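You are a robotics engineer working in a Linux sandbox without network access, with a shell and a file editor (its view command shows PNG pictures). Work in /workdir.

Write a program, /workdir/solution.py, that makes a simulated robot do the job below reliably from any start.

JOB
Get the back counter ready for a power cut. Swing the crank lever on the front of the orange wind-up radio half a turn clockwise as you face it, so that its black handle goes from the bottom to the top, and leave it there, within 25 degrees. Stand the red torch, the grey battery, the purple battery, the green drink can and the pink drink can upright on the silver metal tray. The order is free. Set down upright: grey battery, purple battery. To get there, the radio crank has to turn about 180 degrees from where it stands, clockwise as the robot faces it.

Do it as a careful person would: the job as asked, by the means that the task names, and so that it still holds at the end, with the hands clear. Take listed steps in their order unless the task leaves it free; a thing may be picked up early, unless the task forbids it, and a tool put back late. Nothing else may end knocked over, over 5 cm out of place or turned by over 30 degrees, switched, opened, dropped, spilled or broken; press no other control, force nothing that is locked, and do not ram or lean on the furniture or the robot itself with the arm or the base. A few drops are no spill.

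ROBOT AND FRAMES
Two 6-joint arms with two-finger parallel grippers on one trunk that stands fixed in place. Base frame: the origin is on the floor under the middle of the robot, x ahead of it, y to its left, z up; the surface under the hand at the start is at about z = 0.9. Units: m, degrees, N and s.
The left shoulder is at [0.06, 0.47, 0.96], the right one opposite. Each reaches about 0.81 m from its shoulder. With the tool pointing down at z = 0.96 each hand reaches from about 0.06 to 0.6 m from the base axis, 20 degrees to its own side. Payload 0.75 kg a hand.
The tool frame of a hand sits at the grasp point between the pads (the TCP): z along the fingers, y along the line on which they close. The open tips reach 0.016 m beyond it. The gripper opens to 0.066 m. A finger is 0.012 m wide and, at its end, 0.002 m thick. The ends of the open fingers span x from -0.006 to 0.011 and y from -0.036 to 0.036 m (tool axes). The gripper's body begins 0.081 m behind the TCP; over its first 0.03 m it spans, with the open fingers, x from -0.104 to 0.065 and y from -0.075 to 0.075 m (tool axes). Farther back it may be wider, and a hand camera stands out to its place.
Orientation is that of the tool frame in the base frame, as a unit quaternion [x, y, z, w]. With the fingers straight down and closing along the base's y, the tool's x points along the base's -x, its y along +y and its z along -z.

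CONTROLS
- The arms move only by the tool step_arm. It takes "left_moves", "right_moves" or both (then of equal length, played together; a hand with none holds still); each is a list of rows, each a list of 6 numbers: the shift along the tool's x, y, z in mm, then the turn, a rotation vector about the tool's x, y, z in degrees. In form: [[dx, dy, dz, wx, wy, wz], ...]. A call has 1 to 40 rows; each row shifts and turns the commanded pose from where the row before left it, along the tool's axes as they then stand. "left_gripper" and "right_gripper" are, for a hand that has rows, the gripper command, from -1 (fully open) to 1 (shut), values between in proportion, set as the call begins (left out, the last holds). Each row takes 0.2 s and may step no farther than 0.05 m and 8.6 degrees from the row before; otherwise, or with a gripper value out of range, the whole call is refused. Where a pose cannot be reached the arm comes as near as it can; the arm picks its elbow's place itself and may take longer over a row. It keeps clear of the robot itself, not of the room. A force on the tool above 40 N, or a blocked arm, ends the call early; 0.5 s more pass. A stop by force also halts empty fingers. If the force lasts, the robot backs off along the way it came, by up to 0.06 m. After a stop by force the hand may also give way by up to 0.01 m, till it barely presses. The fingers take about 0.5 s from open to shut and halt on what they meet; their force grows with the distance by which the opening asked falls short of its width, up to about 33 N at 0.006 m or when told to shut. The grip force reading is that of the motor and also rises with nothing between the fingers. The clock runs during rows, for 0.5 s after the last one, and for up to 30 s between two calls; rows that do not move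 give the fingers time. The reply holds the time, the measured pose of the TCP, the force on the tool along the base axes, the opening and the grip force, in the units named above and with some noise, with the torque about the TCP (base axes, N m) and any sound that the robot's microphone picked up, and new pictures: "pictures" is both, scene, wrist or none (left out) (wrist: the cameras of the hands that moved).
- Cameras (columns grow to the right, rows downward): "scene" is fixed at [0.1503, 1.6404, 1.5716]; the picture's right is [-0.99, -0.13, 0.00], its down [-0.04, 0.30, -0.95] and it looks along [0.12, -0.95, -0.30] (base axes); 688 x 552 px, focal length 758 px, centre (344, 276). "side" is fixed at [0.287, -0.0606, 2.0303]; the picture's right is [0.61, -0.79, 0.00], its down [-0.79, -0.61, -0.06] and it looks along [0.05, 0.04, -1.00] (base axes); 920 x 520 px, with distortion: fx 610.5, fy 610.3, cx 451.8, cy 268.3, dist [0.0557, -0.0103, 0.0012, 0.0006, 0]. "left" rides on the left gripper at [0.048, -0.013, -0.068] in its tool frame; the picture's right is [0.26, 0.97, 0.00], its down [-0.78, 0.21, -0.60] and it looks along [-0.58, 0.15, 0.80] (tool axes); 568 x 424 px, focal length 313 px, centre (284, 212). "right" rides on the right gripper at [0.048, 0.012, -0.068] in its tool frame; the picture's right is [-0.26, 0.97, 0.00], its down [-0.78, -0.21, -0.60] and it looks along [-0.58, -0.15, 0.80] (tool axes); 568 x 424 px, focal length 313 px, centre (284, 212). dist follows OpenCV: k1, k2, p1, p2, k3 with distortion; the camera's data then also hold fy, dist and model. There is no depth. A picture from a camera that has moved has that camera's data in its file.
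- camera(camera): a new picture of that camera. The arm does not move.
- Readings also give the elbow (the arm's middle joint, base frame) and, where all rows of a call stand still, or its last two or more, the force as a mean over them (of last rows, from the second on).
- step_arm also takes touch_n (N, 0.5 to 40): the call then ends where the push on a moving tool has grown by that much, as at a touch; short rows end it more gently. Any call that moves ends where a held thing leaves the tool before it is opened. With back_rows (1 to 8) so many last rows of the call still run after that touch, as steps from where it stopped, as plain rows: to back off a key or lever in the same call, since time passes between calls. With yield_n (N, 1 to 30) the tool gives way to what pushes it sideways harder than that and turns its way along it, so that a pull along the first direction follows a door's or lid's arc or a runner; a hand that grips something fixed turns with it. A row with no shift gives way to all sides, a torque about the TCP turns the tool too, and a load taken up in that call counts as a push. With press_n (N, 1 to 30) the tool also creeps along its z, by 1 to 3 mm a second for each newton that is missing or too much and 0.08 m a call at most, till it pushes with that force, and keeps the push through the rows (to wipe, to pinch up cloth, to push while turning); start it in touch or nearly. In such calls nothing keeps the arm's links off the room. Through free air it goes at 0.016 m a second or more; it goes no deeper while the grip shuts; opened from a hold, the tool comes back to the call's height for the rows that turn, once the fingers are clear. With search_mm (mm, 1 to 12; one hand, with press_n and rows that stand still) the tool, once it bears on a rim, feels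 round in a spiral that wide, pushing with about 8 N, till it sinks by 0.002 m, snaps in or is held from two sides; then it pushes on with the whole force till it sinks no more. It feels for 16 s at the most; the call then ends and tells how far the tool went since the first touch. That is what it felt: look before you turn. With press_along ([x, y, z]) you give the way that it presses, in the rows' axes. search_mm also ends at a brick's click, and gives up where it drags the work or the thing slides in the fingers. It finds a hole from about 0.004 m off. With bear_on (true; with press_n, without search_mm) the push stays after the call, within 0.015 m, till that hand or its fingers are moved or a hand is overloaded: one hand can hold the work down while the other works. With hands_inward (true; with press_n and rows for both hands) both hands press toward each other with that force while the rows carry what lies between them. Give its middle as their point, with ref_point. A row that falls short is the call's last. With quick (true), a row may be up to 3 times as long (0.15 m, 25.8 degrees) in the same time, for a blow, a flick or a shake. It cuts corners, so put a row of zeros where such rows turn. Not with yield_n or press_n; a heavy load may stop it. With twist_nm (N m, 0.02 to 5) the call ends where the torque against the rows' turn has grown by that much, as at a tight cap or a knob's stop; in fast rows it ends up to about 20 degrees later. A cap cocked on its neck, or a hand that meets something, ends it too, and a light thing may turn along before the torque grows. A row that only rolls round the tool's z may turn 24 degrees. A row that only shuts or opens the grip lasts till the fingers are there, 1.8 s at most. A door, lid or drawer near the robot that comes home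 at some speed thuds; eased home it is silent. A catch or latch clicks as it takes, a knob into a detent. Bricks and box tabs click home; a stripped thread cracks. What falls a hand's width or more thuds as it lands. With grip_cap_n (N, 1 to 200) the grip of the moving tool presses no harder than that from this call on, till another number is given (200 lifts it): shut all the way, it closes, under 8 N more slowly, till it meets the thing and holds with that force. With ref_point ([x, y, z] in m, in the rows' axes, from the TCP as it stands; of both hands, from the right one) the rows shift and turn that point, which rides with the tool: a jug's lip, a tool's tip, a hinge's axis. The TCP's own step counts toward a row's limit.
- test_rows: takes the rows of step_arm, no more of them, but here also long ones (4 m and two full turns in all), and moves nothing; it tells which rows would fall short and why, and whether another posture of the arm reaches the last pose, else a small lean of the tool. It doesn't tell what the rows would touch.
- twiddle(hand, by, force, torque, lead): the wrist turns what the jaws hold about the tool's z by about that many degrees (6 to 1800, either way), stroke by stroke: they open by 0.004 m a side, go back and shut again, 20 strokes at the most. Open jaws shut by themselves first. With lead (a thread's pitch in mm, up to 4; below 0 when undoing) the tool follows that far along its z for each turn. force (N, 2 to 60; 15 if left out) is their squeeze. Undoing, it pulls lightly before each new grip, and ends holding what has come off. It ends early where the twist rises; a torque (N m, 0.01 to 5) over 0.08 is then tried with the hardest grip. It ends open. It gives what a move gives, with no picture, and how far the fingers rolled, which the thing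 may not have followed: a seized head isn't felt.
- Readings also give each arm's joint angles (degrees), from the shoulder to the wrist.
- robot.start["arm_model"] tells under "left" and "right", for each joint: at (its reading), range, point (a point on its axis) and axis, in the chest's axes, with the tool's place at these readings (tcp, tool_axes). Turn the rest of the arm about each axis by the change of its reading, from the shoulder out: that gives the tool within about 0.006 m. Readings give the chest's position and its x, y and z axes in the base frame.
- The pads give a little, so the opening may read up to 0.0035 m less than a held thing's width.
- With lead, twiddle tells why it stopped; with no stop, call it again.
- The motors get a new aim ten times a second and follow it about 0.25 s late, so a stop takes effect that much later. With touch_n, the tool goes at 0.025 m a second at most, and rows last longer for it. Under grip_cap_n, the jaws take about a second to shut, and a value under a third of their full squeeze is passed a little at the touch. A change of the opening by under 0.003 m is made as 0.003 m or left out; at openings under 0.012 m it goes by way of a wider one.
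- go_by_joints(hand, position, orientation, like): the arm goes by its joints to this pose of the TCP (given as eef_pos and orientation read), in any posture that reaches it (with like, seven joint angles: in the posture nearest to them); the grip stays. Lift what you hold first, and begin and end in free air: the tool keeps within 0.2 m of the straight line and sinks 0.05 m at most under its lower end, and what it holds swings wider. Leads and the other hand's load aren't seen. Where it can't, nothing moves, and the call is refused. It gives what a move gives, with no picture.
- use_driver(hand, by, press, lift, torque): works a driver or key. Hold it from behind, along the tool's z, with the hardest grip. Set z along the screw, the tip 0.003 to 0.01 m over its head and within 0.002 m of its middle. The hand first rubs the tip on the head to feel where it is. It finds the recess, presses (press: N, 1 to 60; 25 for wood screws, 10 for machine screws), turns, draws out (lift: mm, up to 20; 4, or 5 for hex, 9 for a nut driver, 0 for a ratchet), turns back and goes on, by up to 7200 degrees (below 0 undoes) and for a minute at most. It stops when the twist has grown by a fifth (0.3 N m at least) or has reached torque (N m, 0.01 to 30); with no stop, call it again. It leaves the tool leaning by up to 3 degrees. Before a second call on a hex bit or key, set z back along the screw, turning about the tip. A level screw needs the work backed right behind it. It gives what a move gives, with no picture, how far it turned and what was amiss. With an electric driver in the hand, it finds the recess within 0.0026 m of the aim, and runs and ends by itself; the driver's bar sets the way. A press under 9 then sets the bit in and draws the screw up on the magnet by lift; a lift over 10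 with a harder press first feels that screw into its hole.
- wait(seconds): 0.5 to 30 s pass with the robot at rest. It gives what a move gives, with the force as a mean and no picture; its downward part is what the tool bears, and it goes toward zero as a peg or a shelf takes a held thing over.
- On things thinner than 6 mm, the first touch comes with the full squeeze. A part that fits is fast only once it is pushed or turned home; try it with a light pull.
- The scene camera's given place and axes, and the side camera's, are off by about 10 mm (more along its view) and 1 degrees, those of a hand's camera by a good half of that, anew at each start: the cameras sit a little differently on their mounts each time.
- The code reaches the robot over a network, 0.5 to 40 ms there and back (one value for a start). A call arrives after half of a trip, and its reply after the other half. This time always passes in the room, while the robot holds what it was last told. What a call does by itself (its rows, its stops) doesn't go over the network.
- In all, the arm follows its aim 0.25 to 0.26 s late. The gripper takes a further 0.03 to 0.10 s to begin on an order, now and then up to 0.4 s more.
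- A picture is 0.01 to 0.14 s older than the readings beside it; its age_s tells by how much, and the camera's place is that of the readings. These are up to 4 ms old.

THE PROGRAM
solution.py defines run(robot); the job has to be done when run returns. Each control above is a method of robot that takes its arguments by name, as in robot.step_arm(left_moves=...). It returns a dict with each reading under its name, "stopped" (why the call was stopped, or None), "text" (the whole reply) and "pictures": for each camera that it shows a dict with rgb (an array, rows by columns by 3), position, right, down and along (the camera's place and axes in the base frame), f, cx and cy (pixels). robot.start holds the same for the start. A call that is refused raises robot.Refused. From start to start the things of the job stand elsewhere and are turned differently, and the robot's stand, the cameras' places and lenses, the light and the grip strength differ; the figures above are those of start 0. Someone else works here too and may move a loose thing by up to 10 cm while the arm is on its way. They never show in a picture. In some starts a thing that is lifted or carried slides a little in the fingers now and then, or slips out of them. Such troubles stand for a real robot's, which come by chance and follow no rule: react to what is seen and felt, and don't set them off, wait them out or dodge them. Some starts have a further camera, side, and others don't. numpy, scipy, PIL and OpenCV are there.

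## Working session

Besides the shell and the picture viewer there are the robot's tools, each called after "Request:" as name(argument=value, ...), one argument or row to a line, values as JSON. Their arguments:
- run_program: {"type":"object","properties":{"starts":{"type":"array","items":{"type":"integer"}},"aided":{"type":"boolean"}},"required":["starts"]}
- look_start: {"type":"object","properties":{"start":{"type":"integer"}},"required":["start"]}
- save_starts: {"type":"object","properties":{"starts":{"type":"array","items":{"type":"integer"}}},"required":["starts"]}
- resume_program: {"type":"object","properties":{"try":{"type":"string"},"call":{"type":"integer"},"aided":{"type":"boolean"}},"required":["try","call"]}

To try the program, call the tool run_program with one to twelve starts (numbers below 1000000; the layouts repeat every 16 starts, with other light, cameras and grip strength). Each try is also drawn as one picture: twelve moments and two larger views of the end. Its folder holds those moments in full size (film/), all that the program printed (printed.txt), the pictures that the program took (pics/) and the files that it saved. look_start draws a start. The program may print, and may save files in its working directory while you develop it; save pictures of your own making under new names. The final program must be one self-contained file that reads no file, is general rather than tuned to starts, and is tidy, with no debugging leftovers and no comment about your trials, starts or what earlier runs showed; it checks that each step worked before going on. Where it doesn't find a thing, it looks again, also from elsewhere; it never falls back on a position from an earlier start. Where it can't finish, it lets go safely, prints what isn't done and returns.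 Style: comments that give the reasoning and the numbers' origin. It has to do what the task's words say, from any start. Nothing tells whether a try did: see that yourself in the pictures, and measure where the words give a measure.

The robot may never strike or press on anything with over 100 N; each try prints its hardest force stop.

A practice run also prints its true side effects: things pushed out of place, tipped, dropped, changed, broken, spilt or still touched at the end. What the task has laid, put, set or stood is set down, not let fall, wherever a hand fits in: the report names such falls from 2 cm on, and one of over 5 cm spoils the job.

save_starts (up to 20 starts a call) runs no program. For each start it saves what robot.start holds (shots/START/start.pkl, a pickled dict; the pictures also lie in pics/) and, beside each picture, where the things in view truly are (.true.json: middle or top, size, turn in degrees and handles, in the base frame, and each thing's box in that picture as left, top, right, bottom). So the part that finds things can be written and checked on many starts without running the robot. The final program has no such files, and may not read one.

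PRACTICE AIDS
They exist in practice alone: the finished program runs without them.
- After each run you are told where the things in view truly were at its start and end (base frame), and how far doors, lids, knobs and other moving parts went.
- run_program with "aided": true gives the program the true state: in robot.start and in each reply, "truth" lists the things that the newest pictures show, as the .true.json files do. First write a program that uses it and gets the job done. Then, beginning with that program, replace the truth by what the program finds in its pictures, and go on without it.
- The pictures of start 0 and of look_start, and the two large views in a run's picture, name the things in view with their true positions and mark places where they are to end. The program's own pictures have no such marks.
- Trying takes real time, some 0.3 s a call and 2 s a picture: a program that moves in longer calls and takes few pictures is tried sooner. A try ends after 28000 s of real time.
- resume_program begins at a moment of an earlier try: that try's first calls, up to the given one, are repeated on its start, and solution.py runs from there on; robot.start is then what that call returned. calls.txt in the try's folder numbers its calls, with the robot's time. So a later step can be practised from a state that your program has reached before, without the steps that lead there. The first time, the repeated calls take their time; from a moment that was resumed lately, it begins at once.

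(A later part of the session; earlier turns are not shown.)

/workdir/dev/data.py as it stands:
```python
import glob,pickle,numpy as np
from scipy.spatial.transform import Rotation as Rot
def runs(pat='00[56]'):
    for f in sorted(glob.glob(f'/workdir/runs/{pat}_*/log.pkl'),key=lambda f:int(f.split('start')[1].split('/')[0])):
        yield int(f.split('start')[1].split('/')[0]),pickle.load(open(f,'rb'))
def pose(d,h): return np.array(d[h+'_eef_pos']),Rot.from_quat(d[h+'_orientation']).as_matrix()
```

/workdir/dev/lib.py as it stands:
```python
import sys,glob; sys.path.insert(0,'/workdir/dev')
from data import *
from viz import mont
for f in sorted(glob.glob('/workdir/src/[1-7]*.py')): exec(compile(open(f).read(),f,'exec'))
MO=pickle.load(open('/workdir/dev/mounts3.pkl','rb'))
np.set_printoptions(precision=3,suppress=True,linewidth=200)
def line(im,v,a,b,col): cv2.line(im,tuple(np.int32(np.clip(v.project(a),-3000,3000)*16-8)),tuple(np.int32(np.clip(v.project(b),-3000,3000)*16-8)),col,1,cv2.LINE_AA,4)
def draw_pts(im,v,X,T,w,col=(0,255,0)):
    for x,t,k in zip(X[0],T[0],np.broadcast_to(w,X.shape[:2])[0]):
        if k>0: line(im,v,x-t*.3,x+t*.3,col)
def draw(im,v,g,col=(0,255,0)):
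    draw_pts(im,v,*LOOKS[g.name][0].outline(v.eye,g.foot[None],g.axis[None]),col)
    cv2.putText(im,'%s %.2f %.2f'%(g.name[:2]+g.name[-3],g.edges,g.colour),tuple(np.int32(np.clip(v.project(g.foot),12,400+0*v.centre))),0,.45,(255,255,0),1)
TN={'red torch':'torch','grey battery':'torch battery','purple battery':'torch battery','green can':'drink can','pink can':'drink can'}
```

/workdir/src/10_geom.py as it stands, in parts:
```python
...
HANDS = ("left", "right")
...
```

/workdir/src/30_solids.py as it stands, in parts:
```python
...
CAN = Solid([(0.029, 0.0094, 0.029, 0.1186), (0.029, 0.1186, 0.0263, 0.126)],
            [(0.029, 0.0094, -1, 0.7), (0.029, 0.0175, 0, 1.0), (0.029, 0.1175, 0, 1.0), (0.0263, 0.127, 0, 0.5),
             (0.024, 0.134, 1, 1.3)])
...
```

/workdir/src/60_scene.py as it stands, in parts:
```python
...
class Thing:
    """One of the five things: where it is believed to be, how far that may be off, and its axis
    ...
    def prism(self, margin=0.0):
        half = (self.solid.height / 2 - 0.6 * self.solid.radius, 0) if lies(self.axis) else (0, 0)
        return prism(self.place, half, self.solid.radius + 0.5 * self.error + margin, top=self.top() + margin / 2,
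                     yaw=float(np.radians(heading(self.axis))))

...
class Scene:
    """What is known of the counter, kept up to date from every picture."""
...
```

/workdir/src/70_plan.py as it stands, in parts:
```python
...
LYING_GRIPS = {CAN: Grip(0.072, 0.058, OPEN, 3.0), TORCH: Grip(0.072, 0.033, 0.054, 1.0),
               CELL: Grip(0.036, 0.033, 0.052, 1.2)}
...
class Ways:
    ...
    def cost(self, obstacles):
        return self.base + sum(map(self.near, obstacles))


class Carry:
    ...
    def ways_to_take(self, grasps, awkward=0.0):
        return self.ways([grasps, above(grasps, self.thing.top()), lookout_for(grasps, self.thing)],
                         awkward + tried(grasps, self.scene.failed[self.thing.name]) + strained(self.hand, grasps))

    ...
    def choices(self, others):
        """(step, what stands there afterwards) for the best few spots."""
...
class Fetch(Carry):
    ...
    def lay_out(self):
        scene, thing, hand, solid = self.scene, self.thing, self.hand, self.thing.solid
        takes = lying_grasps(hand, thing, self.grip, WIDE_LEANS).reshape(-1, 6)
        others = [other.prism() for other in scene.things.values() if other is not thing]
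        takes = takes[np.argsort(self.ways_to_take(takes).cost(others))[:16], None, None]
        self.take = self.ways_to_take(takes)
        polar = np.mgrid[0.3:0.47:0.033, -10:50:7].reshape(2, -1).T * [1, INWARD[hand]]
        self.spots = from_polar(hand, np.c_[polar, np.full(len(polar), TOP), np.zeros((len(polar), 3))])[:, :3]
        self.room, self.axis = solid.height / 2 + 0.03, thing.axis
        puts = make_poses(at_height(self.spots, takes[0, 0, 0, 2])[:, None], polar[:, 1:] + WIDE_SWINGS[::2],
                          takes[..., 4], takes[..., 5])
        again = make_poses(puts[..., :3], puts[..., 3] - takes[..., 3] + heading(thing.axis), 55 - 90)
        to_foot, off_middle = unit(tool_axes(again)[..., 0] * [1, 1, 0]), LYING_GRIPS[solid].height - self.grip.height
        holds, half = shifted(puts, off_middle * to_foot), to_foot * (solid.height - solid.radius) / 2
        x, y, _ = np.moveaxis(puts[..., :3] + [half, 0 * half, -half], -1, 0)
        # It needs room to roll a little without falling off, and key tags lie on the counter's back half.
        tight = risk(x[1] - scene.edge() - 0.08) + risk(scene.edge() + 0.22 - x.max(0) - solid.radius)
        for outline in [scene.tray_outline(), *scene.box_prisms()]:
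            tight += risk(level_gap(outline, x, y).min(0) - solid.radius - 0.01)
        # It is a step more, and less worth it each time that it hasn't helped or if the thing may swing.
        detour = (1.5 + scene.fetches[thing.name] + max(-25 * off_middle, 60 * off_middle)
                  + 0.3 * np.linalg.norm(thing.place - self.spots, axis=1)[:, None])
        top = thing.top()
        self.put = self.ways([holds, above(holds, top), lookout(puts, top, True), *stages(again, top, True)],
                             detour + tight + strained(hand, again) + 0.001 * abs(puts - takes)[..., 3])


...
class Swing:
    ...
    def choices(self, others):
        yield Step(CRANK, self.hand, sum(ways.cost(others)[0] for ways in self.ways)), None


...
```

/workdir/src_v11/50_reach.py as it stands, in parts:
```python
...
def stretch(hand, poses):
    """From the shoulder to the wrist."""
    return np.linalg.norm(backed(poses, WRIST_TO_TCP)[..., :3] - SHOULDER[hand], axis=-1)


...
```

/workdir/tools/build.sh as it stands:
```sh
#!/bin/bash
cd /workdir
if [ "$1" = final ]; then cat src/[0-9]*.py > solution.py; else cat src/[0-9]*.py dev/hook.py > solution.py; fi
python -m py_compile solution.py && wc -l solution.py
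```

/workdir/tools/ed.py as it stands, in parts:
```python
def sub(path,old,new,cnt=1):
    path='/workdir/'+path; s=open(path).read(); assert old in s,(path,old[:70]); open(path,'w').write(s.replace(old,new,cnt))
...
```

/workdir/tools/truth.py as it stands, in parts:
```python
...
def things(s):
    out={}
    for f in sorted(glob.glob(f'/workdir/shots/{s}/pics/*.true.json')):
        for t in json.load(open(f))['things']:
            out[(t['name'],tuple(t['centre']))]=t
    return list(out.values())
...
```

```bash
cd /workdir && awk -F'[][]' '$2>=160 && $2<=300' runs/047_start1007/trace.txt | grep -v "see red\|see purple\|see grey\|see pink\|box " | cut -c1-175 | head -150
```

```text
[160]    r look_for/travel t371 (340 -194 1180.7) lag (-0.9 -1.2 1.6) r0.5 F -16,-16,-20 w54.0 g0 off (0.3 -0.0 0.7)
[161]    r look_for/look t372 (340 -194 1180.7) lag (-0.9 -1.2 1.6) r0.5 F -15,-16,-20 w54.0 g0
[162]    r look_for/travel t375 (428 -106 1130.4) lag (-1.5 -1.6 1.9) r0.3 F -19,-17,-16 w54.0 g0 off (-0.4 -0.4 0.4)
[163]    r look_for/look t375 (428 -106 1130.4) lag (-1.5 -1.6 1.9) r0.3 F -18,-18,-17 w54.0 g0
[164]    r park/travel t380 (205 -335 1270.3) lag (-2.4 -3.6 0.2) r0.7 F -5,-4,-19 w54.0 g0 off (-0.9 -2.2 0.3)
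[165]    l look_for/travel t384 (339 191 1178.7) lag (-2.8 -2.2 0.0) r0.8 F -15,14,-17 w66.0 g0 off (-1.5 -3.5 -1.3)
[166]    l look_for/look t385 (339 191 1178.7) lag (-2.8 -2.2 0.0) r0.8 F -14,14,-17 w66.0 g0
[167]    l look_for/travel t388 (429 106 1128.2) lag (-2.4 -0.0 -0.5) r0.6 F -17,16,-13 w66.0 g0 off (-1.3 -1.1 -1.8)
[168]    l look_for/look t388 (429 105 1128.3) lag (-2.0 -0.4 -0.4) r0.6 F -18,16,-15 w66.0 g0
[168] see green can 0.84 seen 1.00 rng 0.41 at (513.3 -94.1) err (7.5 -6.3) tilt 90 LIES -144 3 bias [ 0.  -0.5 -1.3]
[168] PLAN ['green r 4.38', 'pink cl 0.25'] [  0.509  -0.097   0.929  81.508  38.182 233.895] [ 0.525 -0.019  0.972 74.152 62.     0.   ]
[169]    l park/travel t402 (179 310 1270.7) lag (-3.7 -0.4 0.3) r0.9 F -1,7,-16 w66.0 g0 off (-2.7 -1.7 0.7)
[170]    r preview/travel t408 (421 -170 1120.0) lag (-1.1 -0.8 1.3) r0.3 F -15,-12,-12 w54.0 g0 off (0.3 0.4 0.0)
[171]    r preview/look t408 (421 -170 1120.0) lag (-1.1 -0.8 1.3) r0.3 F -15,-13,-12 w54.0 g0
[171] see green can 0.86 seen 1.00 rng 0.31 at (512.7 -86.9) err (5.3 -2.4) tilt 90 LIES -144 1 bias [ 0.  -0.4 -1.3]
[172]    r find_top/travel t414 (440 -185 1034.0) lag (1.8 -1.5 5.6) r0.5 F 3,0,8 w54.0 g0 off (1.2 -1.9 0.2)
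[173]    r find_top/look t414 (440 -185 1034.0) lag (1.8 -1.5 5.6) r0.5 F 2,0,8 w54.0 g0
[173] PLAN ['green r 4.58', 'pink cl 0.25'] [   0.509   -0.09     0.929   17.721   28.88  -201.07 ] [ 0.525 -0.019  0.972 74.152 62.     0.   ]
[174]    r move_thing/fingers t417 (440 -184 1034.2) lag (1.6 -1.0 5.8) r0.5 F 3,1,2 w66.0 g0
[176]    r hover/travel t431 (511 -77 1024.1) lag (1.2 -0.1 2.8) r0.6 F 6,5,8 w66.0 g0 off (0.9 -0.4 -3.7)
[177]    r hover/look t432 (511 -77 1024.0) lag (1.2 -0.1 2.7) r0.6 F 6,5,7 w66.0 g0
[177] see green can 0.83 seen 1.00 rng 0.18 at (507.6 -85.2) err (-1.5 -4.6) tilt 90 LIES -144 -1 bias [ 0.  -0.5 -1.3]
[178]    r move_thing/hover t436 (500 -86 975.8) lag (0.1 2.8 -19.0) r2.1 F 19,20,3 w66.0 g0 off (-1.2 1.5 -8.3)
[179]    r settle/shift t437 (501 -87 981.7) lag (-2.0 1.9 -24.1) r2.7 F -2,-1,-9 w66.0 g0 off (-1.8 2.0 -9.0)
[180]    r hover/look t438 (501 -87 982.5) lag (-1.4 1.9 -23.3) r2.7 F -2,-1,-10 w66.0 g0
[180] hover check 0.89 seen 0.95 (1.6 0.3)
[181]    r move_thing/pick t441 (501 -87 939.5) lag (-0.5 3.1 9.2) r1.1 F -10,-8,2 w66.0 g0 off (-1.6 1.9 3.8)
[182]    r settle/shift t442 (502 -86 938.0) lag (1.3 4.3 16.1) r1.7 F 4,5,11 w66.0 g0 off (0.1 3.1 10.7)
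[183]    r settle/shift t443 (504 -85 936.1) lag (2.9 5.3 21.4) r2.5 F 7,8,15 w66.0 g0 off (1.7 4.0 16.0)
[184]    r pick/fingers t445 (504 -86 929.5) lag (3.3 4.2 14.8) r2.0 F 0,0,8 w56.4 g18
[185]    r __init__/look t446 (504 -86 929.5) lag (3.3 4.2 14.8) r2.0 F 0,1,8 w56.4 g18
[185] picked roll -199.2 floor (899.9) droop 0.47
[186]    r rise/shift t448 (501 -88 944.0) lag (-3.1 -1.0 -33.8) r3.5 F 0,0,-14 w56.4 g18 off (-1.0 0.8 -11.1)
[187]    r rise/shift t449 (502 -88 964.3) lag (-2.2 -0.1 -34.0) r3.5 F -0,1,-14 w56.4 g19 off (-0.6 1.1 -11.3)
[188]    r lift/look t450 (502 -88 964.4) lag (-2.2 -0.1 -33.9) r3.5 F 0,1,-13 w56.4 g18
[188] in hand (964.3) true (967.0) tilt 89
[189]    r bring/carry t451 (502 -88 964.4) lag (-2.2 -0.1 -33.9) r3.5 F -0,1,-14 w56.4 g18 off (-0.6 1.1 -11.2)
[190]    r lift/look t452 (502 -88 964.4) lag (-2.2 -0.1 -33.9) r3.5 F -1,-1,-14 w56.4 g19
[190] in hand (964.3) true (967.0) tilt 89
[192] STOPPED in row 27 (right hand): the force on the tool passed its limit at 40 N (the readings are from after th
[193]    r bring/carry t467 (565 -64 1150.9) lag (1.7 0.8 -12.1) r1.6 F -2,-2,1 w56.4 g18
[193] SETBACK stopped in row 27 (right hand): the force on the tool passed its limit at 40 N (the readings are from after the stop); the commanded pose is now the measured one
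[194]    r lift/look t468 (566 -65 1148.8) lag (2.2 0.6 -14.2) r1.7 F 7,4,7 w56.4 g19
[194] in hand (1149.9) true (1154.0) tilt 104
[195] STOPPED in row 3 (right hand): the force on the tool passed its limit at 40 N (the readings are from after the
[196]    r bring/carry t470 (574 -59 1100.7) lag (1.2 0.2 -14.3) r1.6 F -19,-13,-12 w56.4 g18
[196] SETBACK stopped in row 3 (right hand): the force on the tool passed its limit at 40 N (the readings are from after the stop); the commanded pose is now the measured one
[197]    r lift/look t471 (574 -59 1100.1) lag (1.2 0.2 -14.9) r1.8 F -9,-6,-4 w56.4 g18
[197] in hand (1100.9) true (1105.0) tilt 100
[198] STOPPED in row 3 (right hand): the force on the tool passed its limit at 40 N (the readings are from after the
[199]    r bring/carry t473 (581 -55 1041.2) lag (0.5 0.0 -10.9) r1.2 F 3,2,3 w56.4 g18
[199] SETBACK stopped in row 3 (right hand): the force on the tool passed its limit at 40 N (the readings are from after the stop); the commanded pose is now the measured one
[200]    r lift/look t474 (581 -55 1041.1) lag (0.5 0.0 -11.0) r1.2 F 4,3,4 w56.4 g18
[200] in hand (1041.8) true (1046.0) tilt 100
[201] STOPPED in row 3 (right hand): the force on the tool passed its limit at 40 N (the readings are from after the
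[202]    r bring/carry t476 (584 -54 990.1) lag (0.1 -0.4 -10.2) r1.1 F 3,1,1 w56.4 g18
[202] SETBACK stopped in row 3 (right hand): the force on the tool passed its limit at 40 N (the readings are from after the stop); the commanded pose is now the measured one
[202] carried at (51.2)
[203]    r set_down/shift t478 (589 -53 982.7) lag (2.5 -0.6 17.0) r2.0 F -1,-1,15 w56.2 g18 off (5.1 0.8 25.8)
[203] contact (40.9)
[204]    r let_go/fingers t479 (587 -50 985.0) lag (0.9 1.8 19.3) r2.3 F 2,1,14 w64.6 g0
[205]    r rise/shift t481 (580 -53 989.7) lag (-3.1 0.8 -24.3) r2.3 F -13,-8,-6 w66.0 g0 off (-3.2 0.7 -7.1)
[206]    r rise/shift t483 (582 -53 1013.6) lag (-0.5 0.9 -35.6) r3.2 F -8,-4,-9 w66.0 g0 off (-1.4 0.3 -18.3)
[207]    r rise/shift t484 (583 -53 1024.8) lag (0.2 1.3 -35.6) r3.2 F -7,-3,-9 w66.0 g0 off (-0.9 0.5 -18.3)
[208]    r move_thing/let_go t486 (597 -84 1040.5) lag (2.3 2.2 -41.4) r3.8 F -2,1,-9 w66.0 g0 off (0.6 1.2 -24.4)
[209]    r let_go/look t486 (597 -84 1040.5) lag (2.3 2.2 -41.4) r3.8 F -1,1,-10 w66.0 g0
[209] see green can 0.91 seen 1.00 rng 0.26 at (570.4 20.0) err (-13.6 22.0) tilt 90 LIES -167 0 bias [ 0.  -0.5 -1.3]
[211]    r park/travel t499 (207 -332 1267.7) lag (-0.1 -0.4 -2.6) r0.5 F -5,-4,-18 w66.0 g0 off (1.2 0.8 -2.3)
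[212]    l view_tray/travel t503 (315 133 1180.1) lag (-3.5 -0.6 1.1) r1.1 F -12,16,-16 w66.0 g0 off (-2.5 -1.9 0.1)
[213]    l view_tray/look t503 (315 133 1180.1) lag (-3.5 -0.6 1.1) r1.1 F -13,15,-18 w66.0 g0
[214]    l park/travel t507 (178 311 1270.7) lag (-5.4 1.1 0.5) r0.9 F -5,5,-16 w66.0 g0 off (-4.2 -0.4 0.7)
[215]    r view_tray/travel t511 (369 -181 1175.3) lag (0.6 -1.3 -5.1) r0.6 F -15,-15,-20 w66.0 g0 off (1.3 -0.6 -4.7)
[216]    r view_tray/look t512 (369 -181 1175.3) lag (0.6 -1.3 -5.1) r0.6 F -16,-16,-20 w66.0 g0
[216] see green can 0.87 seen 1.00 rng 0.48 at (592.2 -6.9) err (19.0 3.5) tilt 90 LIES -168 1 bias [ 0.  -0.5 -1.3]
[216] SETBACK the green can had to be put back
[217]    r park/travel t521 (205 -334 1269.0) lag (-0.6 -0.7 -2.4) r0.2 F -6,-6,-18 w66.0 g0 off (-0.6 -0.7 -1.0)
[218]    l look_for/travel t526 (350 205 1179.4) lag (-3.7 -1.4 0.8) r0.8 F -16,12,-18 w66.0 g0 off (-2.3 -2.6 -0.6)
[219]    l look_for/look t526 (350 205 1179.4) lag (-3.7 -1.4 0.8) r0.8 F -15,14,-17 w66.0 g0
[220]    l look_for/travel t529 (445 124 1128.6) lag (-2.7 0.9 0.2) r0.8 F -17,16,-15 w66.0 g0 off (-1.5 -0.2 -1.4)
[221]    l look_for/look t530 (445 124 1128.5) lag (-2.7 0.9 0.1) r0.8 F -17,15,-15 w66.0 g0
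[222]    l park/travel t535 (178 311 1270.6) lag (-4.7 0.8 0.4) r0.9 F -4,6,-16 w66.0 g0 off (-3.6 -0.7 0.6)
[223]    r look_for/travel t539 (356 -212 1177.1) lag (0.2 0.2 -4.8) r0.7 F -17,-14,-19 w66.0 g0 off (0.2 0.2 -2.9)
[224]    r look_for/look t539 (356 -212 1177.1) lag (0.2 0.2 -4.8) r0.7 F -17,-13,-19 w66.0 g0
[225]    r look_for/travel t542 (451 -130 1126.8) lag (-0.5 -0.8 -6.7) r0.8 F -20,-17,-17 w66.0 g0 off (-0.5 -0.8 -3.2)
[226]    r look_for/look t543 (451 -130 1126.8) lag (-0.5 -0.8 -6.7) r0.8 F -20,-17,-16 w66.0 g0
[226] see green can 0.81 seen 1.00 rng 0.35 at (591.4 -5.1) err (-2.4 -9.7) tilt 90 LIES -167 1 bias [0.8 1.4 2.7]
[226] PLAN ['pink cl 0.34', 'green l 7.99'] [  0.446   0.304   0.995 -23.237  35.      0.   ] [  0.373   0.019   0.995 -55.262  35.      0.   ]
[227]    r park/travel t557 (203 -334 1269.4) lag (-1.0 0.1 -3.0) r0.5 F -3,-7,-19 w66.0 g0 off (-2.1 -0.9 -0.6)
[228]    l preview/travel t562 (333 352 1120.6) lag (0.6 -1.6 -3.6) r1.0 F 5,-3,-2 w66.0 g0 off (-3.2 0.1 0.6)
[229]    l preview/look t562 (333 352 1120.6) lag (0.6 -1.5 -3.6) r1.0 F 5,-4,-3 w66.0 g0
[229] PLAN ['pink cl 0.34', 'green l 7.99'] [  0.447   0.305   0.995 -23.123  35.      0.   ] [  0.373   0.019   0.995 -55.262  35.      0.   ]
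[230]    l move_thing/fingers t567 (333 352 1120.6) lag (0.6 -1.5 -3.6) r1.0 F 4,-3,-2 w66.0 g0
[231]    l hover/travel t569 (404 322 1066.3) lag (-1.9 -0.5 6.4) r0.9 F 1,1,6 w66.0 g0 off (-2.3 -0.3 1.3)
[232]    l hover/look t570 (404 322 1066.2) lag (-1.9 -0.5 6.3) r0.9 F -1,1,6 w66.0 g0
[233]    l move_thing/hover t572 (445 306 1066.5) lag (-4.2 0.1 0.6) r0.6 F -13,5,-6 w66.0 g0 off (-2.4 -0.7 -0.6)
[234]    l settle/shift t574 (446 307 1067.8) lag (-4.4 -0.1 1.9) r0.6 F -12,4,-6 w66.0 g0 off (-2.6 -0.8 0.7)
[235]    l hover/look t574 (446 307 1067.8) lag (-4.4 -0.1 1.9) r0.6 F -12,3,-7 w66.0 g0
[235] hover check 1.00 seen 0.44 (-0.5 0.5)
[236]    l move_thing/pick t578 (447 309 1002.5) lag (-0.9 0.4 6.1) r0.8 F -1,-1,8 w66.0 g0 off (-2.0 0.9 0.4)
[237]    l pick/fingers t580 (447 309 1001.7) lag (-1.0 0.4 5.3) r0.7 F -3,1,5 w57.4 g19
[238]    l __init__/look t581 (447 309 1001.7) lag (-1.0 0.4 5.3) r0.7 F -4,1,5 w57.4 g19
[238] picked roll -4.1 floor (906.7) droop 0.32
[239]    l rise/shift t582 (449 308 1035.4) lag (-0.8 0.9 -17.8) r2.7 F 4,0,-12 w57.4 g19 off (0.1 0.6 -1.7)
[240]    l lift/look t583 (449 308 1035.4) lag (-0.8 0.9 -17.8) r2.7 F 4,-0,-12 w57.4 g19
[240] in hand (1007.4) true (1000.0) tilt 0
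[241]    l bring/carry t588 (438 131 1043.9) lag (-3.1 3.2 -6.1) r1.2 F -9,10,-5 w57.4 g19 off (-0.9 1.1 -1.2)
[242]    l lift/look t589 (438 131 1043.9) lag (-3.1 3.2 -6.1) r1.2 F -9,10,-5 w57.4 g19
[242] in hand (1015.9) true (1009.0) tilt 1
[243]    l bring/carry t593 (373 20 1035.4) lag (-0.1 1.9 -2.1) r1.0 F -2,3,0 w57.4 g19 off (0.4 1.2 -1.5)
[244]    l carry/look t594 (373 20 1035.4) lag (-0.1 1.9 -2.1) r1.0 F -2,2,0 w57.4 g19
[244] in hand (1007.4) true (1000.0) tilt 1
[245]    r tray_has_moved/look t595 (203 -334 1269.4) lag (-1.0 0.1 -3.0) r0.5 F -4,-5,-18 w66.0 g0
[245] carried at (33.5)
[246]    l set_down/shift t596 (373 20 1020.9) lag (-0.1 1.4 -1.1) r1.0 F 0,-1,5 w57.4 g19 off (0.4 0.8 -0.5)
[247]    l set_down/shift t597 (373 20 1016.7) lag (-0.1 1.4 -1.3) r1.0 F 1,-2,3 w57.4 g19 off (0.4 0.8 -0.7)
[248]    l set_down/shift t598 (373 20 1012.0) lag (-0.4 1.4 -2.0) r1.0 F 0,-0,4 w57.4 g19 off (0.1 0.8 -1.4)
[249]    l set_down/shift t599 (373 19 1008.0) lag (-0.1 0.8 -2.0) r1.0 F 1,-2,4 w57.4 g19 off (0.4 0.2 -1.4)
[250]    l set_down/shift t600 (374 18 1007.0) lag (0.5 0.4 1.0) r0.8 F 5,-6,10 w57.4 g20 off (1.0 -0.2 1.6)
[251]    l set_down/shift t601 (375 17 1007.0) lag (1.4 -0.8 5.0) r1.0 F 6,-8,12 w57.4 g19 off (1.9 -1.4 5.6)
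[251] contact (4.8)
[252]    l let_go/fingers t602 (374 19 1003.1) lag (0.1 0.7 1.1) r0.7 F -1,3,3 w66.0 g0
[253]    l rise/shift t605 (373 18 1059.1) lag (0.9 -2.0 -23.8) r3.0 F 0,-2,-8 w66.0 g0 off (0.2 -0.9 -10.7)
[254]    l rise/shift t606 (372 17 1073.1) lag (-0.5 -2.6 -19.7) r2.5 F -1,2,-9 w66.0 g0 off (-1.1 -1.7 -9.2)
[255]    l move_thing/let_go t608 (347 52 1076.4) lag (-0.8 -4.4 -15.7) r2.3 F 10,-17,5 w66.0 g0 off (-2.8 -1.5 -8.1)
[256]    l let_go/look t608 (347 52 1076.4) lag (-0.8 -4.5 -15.7) r2.3 F 11,-17,6 w66.0 g0
[256] see green can 0.69 seen 0.76 rng 0.35 at (587.6 -6.9) err (-2.0 -7.5) tilt 90 LIES -168 3 bias [0.8 1.5 2.6]
[256] PLAN ['green l 8.48'] [  0.583  -0.008   0.929 -24.903  42.602 132.454] [  0.555  -0.026   0.972 -45.091  55.      0.   ]
[257]    l preview/travel t615 (448 114 1118.5) lag (-3.4 -1.6 0.9) r0.6 F -17,16,-14 w66.0 g0 off (-2.0 -2.9 -1.5)
[258]    l preview/look t616 (448 114 1118.5) lag (-3.4 -1.6 0.9) r0.6 F -18,16,-14 w66.0 g0
[258] see green can 0.81 seen 1.00 rng 0.34 at (584.4 -9.0) err (-2.6 -9.0) tilt 90 LIES -167 1 bias [0.8 1.5 2.6]
[258] PLAN ['green l 7.70'] [  0.579  -0.01    0.929 -23.65   43.692 133.647] [  0.555  -0.026   0.972 -45.091  55.      0.   ]
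[259]    l move_thing/fingers t620 (448 114 1118.5) lag (-3.4 -1.6 0.9) r0.6 F -17,15,-14 w66.0 g0
[261]    l hover/travel t630 (576 18 1016.3) lag (0.3 0.4 -1.0) r0.7 F -23,23,-8 w66.0 g0 off (1.0 -0.3 -3.9)
[262]    l hover/look t630 (576 18 1016.3) lag (0.3 0.4 -1.0) r0.7 F -22,24,-8 w66.0 g0
[262] see green can 0.95 seen 1.00 rng 0.16 at (578.7 -8.1) err (-7.1 -5.8) tilt 90 LIES -167 -1 bias [0.7 1.6 2.7]
[263]    l move_thing/hover t634 (572 -9 986.3) lag (-0.4 0.8 -2.7) r1.1 F -20,24,-6 w66.0 g0 off (0.1 0.3 -4.7)
[264]    l hover/look t635 (572 -9 986.3) lag (-0.4 0.8 -2.7) r1.1 F -21,24,-6 w66.0 g0
[264] hover check 0.98 seen 0.70 (2.0 2.0)
[265]    l move_thing/pick t638 (569 -12 937.9) lag (-2.2 -3.5 1.7) r1.2 F -13,12,0 w65.6 g0 off (-2.8 -2.9 2.0)
[266]    l pick/fingers t640 (569 -11 937.5) lag (-2.0 -3.1 1.3) r1.2 F 3,-4,4 w57.2 g20
[267]    l __init__/look t641 (569 -11 937.5) lag (-2.0 -3.1 1.3) r1.2 F 2,-4,5 w57.2 g20
[267] picked roll 132.7 floor (907.3) droop 0.44
[268]    l rise/shift t643 (570 -11 976.5) lag (-3.1 -0.9 -9.6) r1.3 F -16,18,-5 w57.2 g19 off (-1.7 -2.2 5.6)
[269]    l lift/look t643 (570 -11 976.5) lag (-3.1 -0.9 -9.6) r1.3 F -12,12,-4 w57.2 g19
[269] in hand (976.6) true (971.0) tilt 90
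[270]    l bring/carry t645 (570 -11 976.5) lag (-3.1 -0.9 -9.6) r1.3 F -12,13,-4 w57.2 g20 off (-1.7 -2.2 5.6)
[271]    l lift/look t645 (570 -11 976.5) lag (-3.1 -0.9 -9.6) r1.3 F -11,13,-4 w57.2 g20
[271] in hand (976.6) true (971.0) tilt 90
[272] STOPPED in row 7 (left hand): the force on the tool passed its limit at 40 N (the readings are from after the 
[273]    l bring/carry t648 (580 3 943.9) lag (-1.3 -0.4 -4.8) r0.6 F -8,9,3 w57.2 g20
```

```bash
cd /workdir && grep "see \|box \|radio" runs/047_start1007/trace.txt | awk -F'[][]' '$2<=173' | tail -14 | cut -c1-150; grep "radio\|box " runs/047_start1007/trace.txt | head -14 | cut -c1-150; head -12 dev/n2.py
```

```text
[138] box basket 0.00 [ 0.649 -0.819 -0.024]
[138] box cash box 0.00 [0.725 0.611 0.063]
[141] see green can 0.78 seen 0.61 rng 0.20 at (472.6 181.5) err (-3.5 -6.8) tilt 0 axis [ 0.4 -0.7] bias [0.6 1.3 2.7]
[141] see pink can 1.01 seen 0.64 rng 0.24 at (445.1 303.8) err (-6.9 -6.9) tilt 0 axis [ 0.3 -0.5] bias [0.6 1.3 2.7]
[168] see red torch 0.91 seen 0.84 rng 0.31 at (377.5 -89.5) err (6.4 -3.2) tilt 0 axis [-0.1  0.2] bias [ 0.  -0.5 -1.3]
[168] see grey battery 0.98 seen 1.00 rng 0.32 at (570.1 -101.2) err (2.7 -2.4) tilt 0 axis [-0.8  0.6] bias [ 0.  -0.5 -1.3]
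[168] see purple battery 0.88 seen 0.53 rng 0.28 at (495.2 -145.9) err (1.4 -3.1) tilt 0 axis [-0.5  0.1] bias [ 0.  -0.5 -1.3]
[168] see green can 0.84 seen 1.00 rng 0.41 at (513.3 -94.1) err (7.5 -6.3) tilt 90 LIES -144 3 bias [ 0.  -0.5 -1.3]
[168] see pink can 1.15 seen 1.00 rng 0.32 at (445.1 304.1) err (-1.9 -6.4) tilt 0 axis [-0.2  0.3] bias [0.6 1.3 2.7]
[171] see grey battery 0.86 seen 1.00 rng 0.34 at (570.9 -101.5) err (4.1 -3.4) tilt 0 axis [-0.3  0.1] bias [ 0.  -0.4 -1.3]
[171] see purple battery 1.10 seen 1.00 rng 0.28 at (495.7 -147.8) err (3.0 -4.5) tilt 0 axis [-0.3 -0.6] bias [ 0.  -0.4 -1.3]
[171] see green can 0.86 seen 1.00 rng 0.31 at (512.7 -86.9) err (5.3 -2.4) tilt 90 LIES -144 1 bias [ 0.  -0.4 -1.3]
[171] box basket 0.00 [ 0.649 -0.819 -0.024]
[171] box cash box 0.00 [0.725 0.611 0.063]
[7] radio 0.20 236 (548.2 376.5 985.0) handle (486.0 335.8 1020.5) 0.0 (-187.0 495.8 85.5) tilt [ 0.6  1.  -1. ] bias [0. 0. 0.]
[7] radio 0.50 2 (733.4 -191.2 985.0) handle (690.6 -171.0 953.3) 0.0 (17.6 -11.0 18.3) tilt [ 0.7  0.2 -2.6] bias [0. 0. 0.]
[7] radio 0.51 6 (732.5 -184.0 985.0) handle (696.4 -165.4 961.3) 0.0 (23.4 -5.4 26.3) tilt [ 1.   1.  -2.5] bias [0. 0. 0.]
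[7] radio 0.17 270 (563.6 309.5 985.0) handle (500.1 264.6 977.2) 0.0 (-172.9 424.6 42.2) tilt [-1.2  0.6  0.2] bias [0. 0. 0.]
[7] radio 0.51 -1 (757.4 -188.0 985.0) handle (686.9 -181.2 925.7) 0.0 (13.9 -21.2 -9.3) tilt [-1.6 -1.4 -0.4] bias [0. 0. 0.]
[7] radio 0.46 4 (734.3 -162.9 985.0) handle (673.7 -181.2 929.1) 0.0 (0.7 -21.2 -5.9) tilt [-0.  -0.2  2.6] bias [0. 0. 0.]
[7] radio 0.50 -3 (742.3 -166.3 985.0) handle (677.5 -180.5 925.4) 0.0 (4.5 -20.5 -9.6) tilt [-0.7 -1.1  2. ] bias [0. 0. 0.]
[7] radio 0.04 -37 (592.9 -212.7 985.0) handle (516.9 -240.3 937.2) 0.0 (-156.1 -80.3 2.2) tilt [-0.6 -1.9  0.3] bias [0. 0. 0.]
[7] box tray 2.87 [ 0.483 -0.077  2.912] (5.7 -15.2) -1.1
[7] box basket 0.87 [ 0.649 -0.819 -0.024]
[7] box cash box 1.36 [0.725 0.611 0.063]
[13] box tray 1.16 [ 0.478 -0.076  2.899] (1.3 -13.6) -1.9
[13] box tray 1.18 [ 0.478 -0.075  2.898] (1.4 -13.5) -1.9
[15] box basket 0.14 [ 0.65  -0.818 -0.028]
from lib import *
def load(pat='04[6-9]*'):
    D=[]
    for f in sorted(glob.glob('/workdir/runs/%s/ends.pkl'%pat)):
        for d in pickle.load(open(f,'rb')): d['run']=f.split('/')[-2]; D.append(d)
    return D
def view_of(d):
    b=Bias(d['hand']); b.__dict__.update(d['bias']); return View(d['pic'],d['pose'],OPEN,b)
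def crop(v,c,size,n=220):
    r=np.linalg.norm(c-v.eye); s=size*v.focal/r; u=v.project(c)
    return cv2.warpAffine(v.rgb,np.array([[1,0,s-u[0]],[0,1,s-u[1]]])*n/2/s,(n,n),flags=cv2.INTER_CUBIC)
def sheet(ims,n=9,f='a'):
```

View /workdir/runs/047_start1007/film.png

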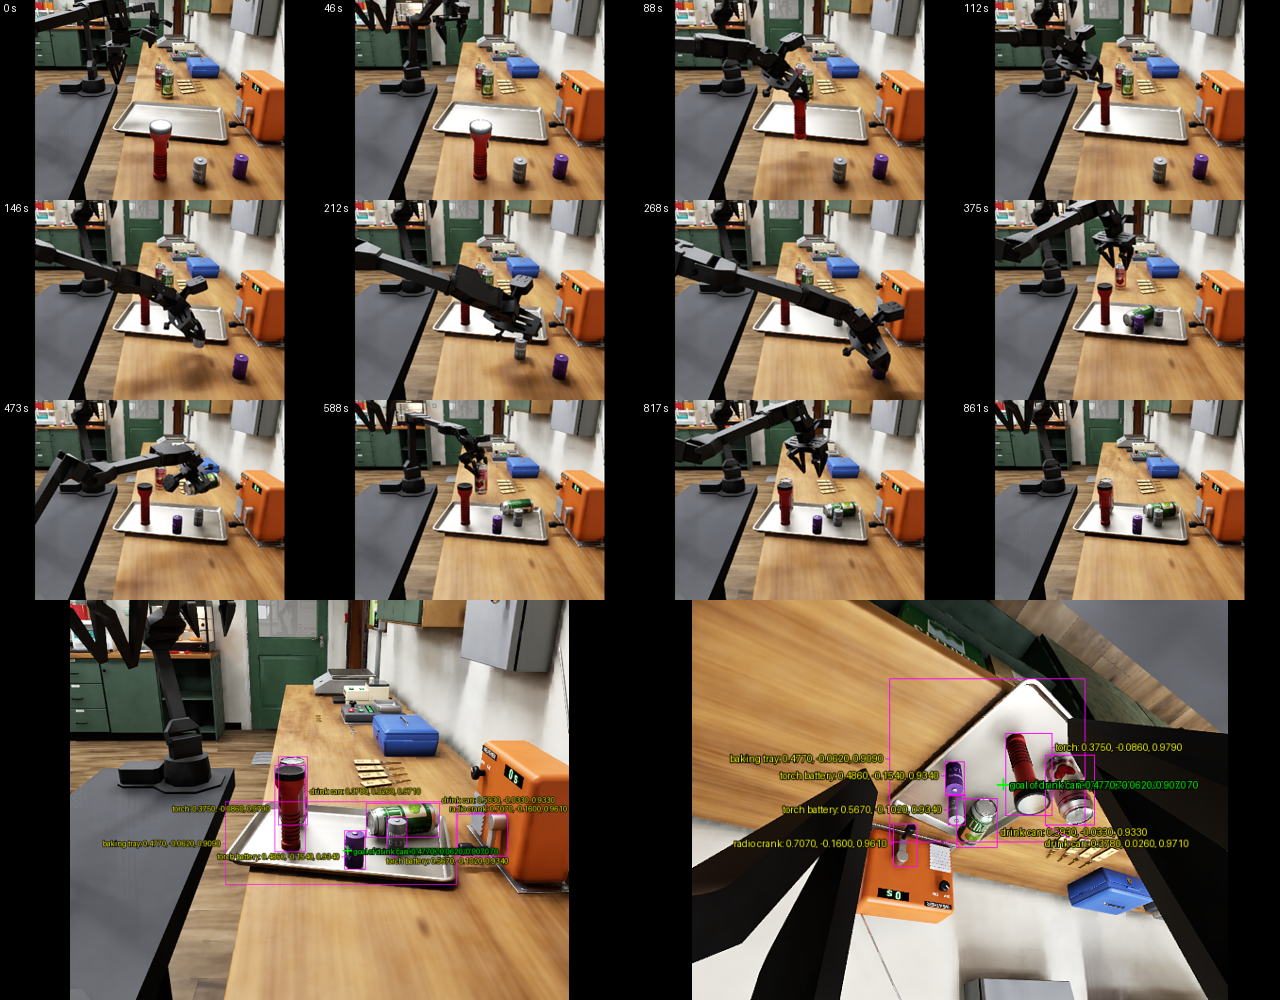

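```bash
cd /workdir/dev && cat lib.py | head -20; cat > n16.py <<'E'
from lib import *
sc=Scene(); sc.pivot=np.array([.733,-.175,.985]); sc.tray=np.array([.478,-.075,2.898])
sc.boxes={'basket':np.array([.649,-.819,-.024]),'cash box':np.array([.725,.611,.063])}
for n,p in {'red torch':(.3775,-.0895),'grey battery':(.571,-.1015),'purple battery':(.4957,-.1478),'pink can':(.445,.304)}.items(): sc.things[n]=Thing(n,np.array([*p,.9]),.007)
a=np.radians(-144); t=sc.things['green can']=Thing('green can',np.array([.5127,-.0869,.9]),.008,np.array([np.cos(a),np.sin(a),0]))
others=[x.prism() for x in sc.things.values() if x is not t]
for C in (Carry,Fetch):
  for h in HANDS:
    o=C(sc,t,h,LYING_GRIPS[CAN]); s,_=next(o.choices(others)); print(C.__name__,h,'%.2f'%s.cost,'take %.2f'%o.take.cost(others).min(),s.take.round(2),s.put.round(2),'stretch %.3f %.3f'%(stretch(h,s.take),stretch(h,s.put)))
E
python n16.py
```

```text
import sys,glob; sys.path.insert(0,'/workdir/dev')
from data import *
from viz import mont
for f in sorted(glob.glob('/workdir/src/[1-7]*.py')): exec(compile(open(f).read(),f,'exec'))
MO=pickle.load(open('/workdir/dev/mounts3.pkl','rb'))
np.set_printoptions(precision=3,suppress=True,linewidth=200)
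def line(im,v,a,b,col): cv2.line(im,tuple(np.int32(np.clip(v.project(a),-3000,3000)*16-8)),tuple(np.int32(np.clip(v.project(b),-3000,3000)*16-8)),col,1,cv2.LINE_AA,4)
def draw_pts(im,v,X,T,w,col=(0,255,0)):
    for x,t,k in zip(X[0],T[0],np.broadcast_to(w,X.shape[:2])[0]):
        if k>0: line(im,v,x-t*.3,x+t*.3,col)
def draw(im,v,g,col=(0,255,0)):
    draw_pts(im,v,*LOOKS[g.name][0].outline(v.eye,g.foot[None],g.axis[None]),col)
    cv2.putText(im,'%s %.2f %.2f'%(g.name[:2]+g.name[-3],g.edges,g.colour),tuple(np.int32(np.clip(v.project(g.foot),12,400+0*v.centre))),0,.45,(255,255,0),1)
TN={'red torch':'torch','grey battery':'torch battery','purple battery':'torch battery','green can':'drink can','pink can':'drink can'}
Carry left 409.70 take 409.30 [  0.51  -0.09   0.93  17.91  29.6  159.41] [  0.43   0.     0.97 -81.3   62.     0.  ] stretch 0.703 0.465
Carry right 4.71 take 3.69 [   0.51   -0.09    0.93   17.91   29.6  -200.59] [ 0.52 -0.02  0.97 74.2  62.    0.  ] stretch 0.518 0.514
Fetch left 408.78 take 406.97 [  0.51  -0.09   0.93  36.     0.   180.  ] [  0.42   0.53   0.93  70.     0.   180.  ] stretch 0.737 0.403
Fetch right 6.54 take 4.34 [   0.51   -0.09    0.93   19.26   31.47 -199.43] [   0.41   -0.36    0.93  -12.     31.47 -199.43] stretch 0.511 0.313
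```

```bash
cd /workdir/dev && ls -t | head -50; grep -l "Fetch" *.py
```

```text
n16.py
b.txt
a.txt
n15.py
n14.py
n13.py
n12.py
n11.py
T_new.pkl
T_old.pkl
n10.py
n9.py
n8.py
n7.py
grey.pkl
n6.py
n5.py
n4.py
n3.py
n2.py
n1.py
lying.pkl
n0.py
s2.py
ly.py
b4.py
plans.pkl
p2.py
bx_b.pkl
bx_a.pkl
b3.py
s1.py
b2.py
b1.py
q4.py
q3.py
q2.py
hvs.py
hv_a.pkl
hv_b.pkl
ph_a.pkl
ph_b.pkl
hv.py
q1.py
phv.py
ph.py
pics.py
chk.py
mem2.py
mem.py
n16.py
```

```bash
cd /workdir/dev && cat p2.py; echo -----; cat s2.py | head -40; echo ----; cat data.py | head -30; nproc
```

```text
from lib import *
import time
L=pickle.load(open('/workdir/dev/layouts.pkl','rb'))
def mkscene(l):
    sc=Scene(); sc.tray=l['tray']; sc.pivot=l['pivot']+[.005,0,0]
    sc.boxes={'basket':np.r_[sc.pivot[:2]+[-.115,-.64],0],'cash box':np.r_[sc.pivot[:2]+[-.01,.78],0]}
    sc.things={n:Thing(n,p,.015) for n,p in l['things'].items()}; return sc
if __name__=='__main__':
  for s in [int(x) for x in sys.argv[1:]] or sorted(L):
    l=L[s]; sc=mkscene(l); t0=time.time(); oth=list(sc.prisms().values())
    sw=[list(strokes(sc,h)) for h in HANDS]; cs=[sum(st.ways(st.row[None]).cost(oth)[0] for st in x) for x in sw]; w=sw[int(np.argmin(cs))]; hand=w[0].hand
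    print(s,sc.pivot[:2],hand,np.round(cs,2),'%.1fs'%(time.time()-t0))
    for st in w:
        P=st.poses(st.row[None],st.handles,st.angles[:,None])[:,0]; S=Sweep(hand,P,hand_balls(hand,KNOB_OPENING)); el,wr,sp=arm_shape(hand,P); ln=np.linalg.norm(wr-SHOULDER[hand],axis=-1)
        F=sc.fixtures(False); r=st.row
        print('    c %.2f az %3d>%3d lean %d>%d skew %4d>%4d len %.3f>%.3f sh %2d lift %3d spare %2d slant %.2f gap rim %3d fix %3d things %3d'%(st.ways(r[None]).cost(oth)[0],r[0],r[3],r[1],r[4],r[2],r[5],ln[0],ln[-1],1000*abs(np.diff(el[:,2])).sum(),1000*(wr[-1,2]-wr[0,2]),1000*sp.min(),abs(tool_axes(P)[:,0,1]).max(),1000*min(S.gap(x).min() for x in F[-4:]),1000*min(S.gap(x).min() for x in F[:-4]),1000*min(S.gap(x).min() for x in oth)))
-----
"torch toppled near where it is picked or along its way; planning only"
from p2 import *
import os
P=pickle.load(open('/workdir/dev/plans.pkl','rb'))
def body(t): return t.place+np.linspace(-.5,.5,9)[:,None]*(t.solid.height-.03)*t.axis*[1,1,0]
RR=np.array([.017]*6+[.02,.026,.026])
def free(sc,t,rim=False):
    b=body(t); obs=[o.prism(-0.5*o.error) for o in sc.things.values() if o.name!=t.name]+[prism(p,(BOXES[n][1]/2-.008,BOXES[n][2]/2-.008),yaw=p[2]) for n,p in sc.boxes.items()]+sc.fixtures()[3:4]
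    if rim: obs+=sc.fixtures()[-6:-2]
    return min(min((level_gap(o,*b.T[:2])-RR).min() for o in obs), t.place[0]-sc.edge()-.01)
def case(i):
    r=np.random.default_rng(i); s=sorted(L)[i%len(L)]; name='red torch'
    while True:
        sc=mkscene(L[s]); sc.angle=180.; st=P[s]; k=[x[0] for x in st].index(name)
        for x in st[:k]: sc.things[x[0]]=Thing(x[0],at_height(x[4],TOP),.01)
        x=st[k]; a=r.uniform(0,2*np.pi); u=max(0,r.uniform(-1,1)); foot=at_height(x[3]+u*(x[4]-x[3]),TOP); side=r.normal()*.02
        for da in np.r_[0,np.outer(np.arange(1,12),[.08,-.08]).ravel()]:      # glances off what is in the way
            ax=unit(np.array([np.cos(a+da),np.sin(a+da),.06])); p=at_height(foot+ax*.075+np.cross(UP,ax)*side,TOP)
            t=sc.things[name]=Thing(name,p,.012,ax)
            if free(sc,t)>0: return s,sc,name
if __name__=='__main__':
  res=[]
  for i in (range(int(sys.argv[1]),int(sys.argv[2])) if len(sys.argv)==3 else map(int,sys.argv[1].split(','))):
    s,sc,name=case(i); t=sc.things[name]; txt='%3d L%-2d %s %4.0f g%2.0f:'%(i,s,t.place[:2],heading(t.axis),1000*free(sc,t)); t0=time.process_time(); worst=0; ok=False; nf=0
    for it in range(10):
        todo=[n for n in LOOKS if not sc.on_tray(n)]
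        x=plan(sc,todo,todo)[0]; t=sc.things[x.name]
        if x.name==name and x.cost>8 and len(todo)>1: x=plan(sc,todo,[n for n in todo if n!=name])[0]
        if x.name!=name: sc.things[x.name]=Thing(x.name,at_height(x.put,TOP),.01); txt+=' .' if x.cost<2 else ' [%.1f]'%x.cost; continue
        worst=max(worst,x.cost)
        A,Bx=tool_axes(x.take),tool_axes(x.put); ax=Bx@A.T@t.axis; mid=x.put[:3]+Bx@A.T@(middle_of(t.solid,t.place,t.axis)-x.take[:3])
        txt+=' %s%s %.1f L%.0f h%.0f'%('F' if lies(ax) else 'C',x.hand[0],x.cost,np.degrees(np.arccos(-A[:,2]@t.axis)),1000*((x.take[:3]-middle_of(t.solid,t.place,t.axis))@t.axis+.075))
        if x.cost>8: break
        if not lies(ax): ok=True; break
        t=sc.things[name]=Thing(name,at_height(mid,TOP)+np.r_[np.random.default_rng(it).normal(size=2)*.008,0],.01,ax); nf+=1; sc.fetches[name]+=1
        txt+=' >%s %.0f g%.0f'%(t.place[:2],heading(ax),1000*free(sc,t,True))
        if nf>3: break
    res.append((ok,nf,worst,x.cost)); print(txt,'' if ok else 'FAIL','%.0fs'%(time.process_time()-t0),flush=True)
  res=np.array(res); print('ok',res[:,0].mean(),'fetches',np.bincount(res[:,1].astype(int)),'last>1',(res[:,3]>1).mean(),'last>2',(res[:,3]>2).mean())
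----
import glob,pickle,numpy as np
from scipy.spatial.transform import Rotation as Rot
def runs(pat='00[56]'):
    for f in sorted(glob.glob(f'/workdir/runs/{pat}_*/log.pkl'),key=lambda f:int(f.split('start')[1].split('/')[0])):
        yield int(f.split('start')[1].split('/')[0]),pickle.load(open(f,'rb'))
def pose(d,h): return np.array(d[h+'_eef_pos']),Rot.from_quat(d[h+'_orientation']).as_matrix()
2
```

```bash
cd /workdir/dev && export OMP_NUM_THREADS=1 OPENBLAS_NUM_THREADS=1 && (python s2.py 0 96 > a.txt 2>&1 &) ; sleep 5; cp -r ../src /tmp/src_before_mirror; PYTHONPATH=../tools python - <<'E'
from ed import *
sub('src/70_plan.py','''        takes = takes[np.argsort(self.ways_to_take(takes).cost(others))[:16], None, None]
''','''        # As it stays lying, the hand may as well hold it the other way round.
        takes = np.concatenate([poses[np.argsort(self.ways_to_take(poses).cost(others))[:16], None, None]
                                for poses in (takes, takes[takes[:, 5] >= 0] - [0, 0, 0, 0, 0, 180])])
''')
E
python n16.py; timeout 560 python s2.py 0 96 > b.txt 2>&1; tail -1 a.txt b.txt 2>/dev/null || (tail -n1 a.txt; tail -n1 b.txt)
```

```text
Carry left 409.70 take 409.30 [  0.51  -0.09   0.93  17.91  29.6  159.41] [  0.43   0.     0.97 -81.3   62.     0.  ] stretch 0.703 0.465
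Carry right 4.71 take 3.69 [   0.51   -0.09    0.93   17.91   29.6  -200.59] [ 0.52 -0.02  0.97 74.2  62.    0.  ] stretch 0.518 0.514
Fetch left 408.62 take 406.72 [  0.51  -0.09   0.93 -54.    10.   -90.  ] [  0.42   0.53   0.93 -50.    10.   -90.  ] stretch 0.703 0.387
Fetch right 5.29 take 2.98 [  0.51  -0.09   0.93   3.05  17.96 -34.27] [  0.41  -0.36   0.93  18.    17.96 -34.27] stretch 0.563 0.343
ok 1.0 fetches [83 13] last>1 0.15625 last>2 0.010416666666666666
 90 L12 [ 0.346 -0.043]  134 g81: Cl 0.3 L55 h72  3s
```

```bash
cd /workdir && cp /tmp/src_before_mirror/70_plan.py src/70_plan.py && bash tools/build.sh final && rm -rf src_v12 && cp -r src src_v12 && md5sum solution.py && awk 'length>120{print FILENAME": "FNR}' solution.py; python -m pyflakes solution.py 2>&1 | head; grep -n "dbg\|pickle\|open(" solution.py
```

```text
2052 solution.py
4695370213096a07695d8f06fe3246e0  solution.py
python3.13: No module named pyflakes
```

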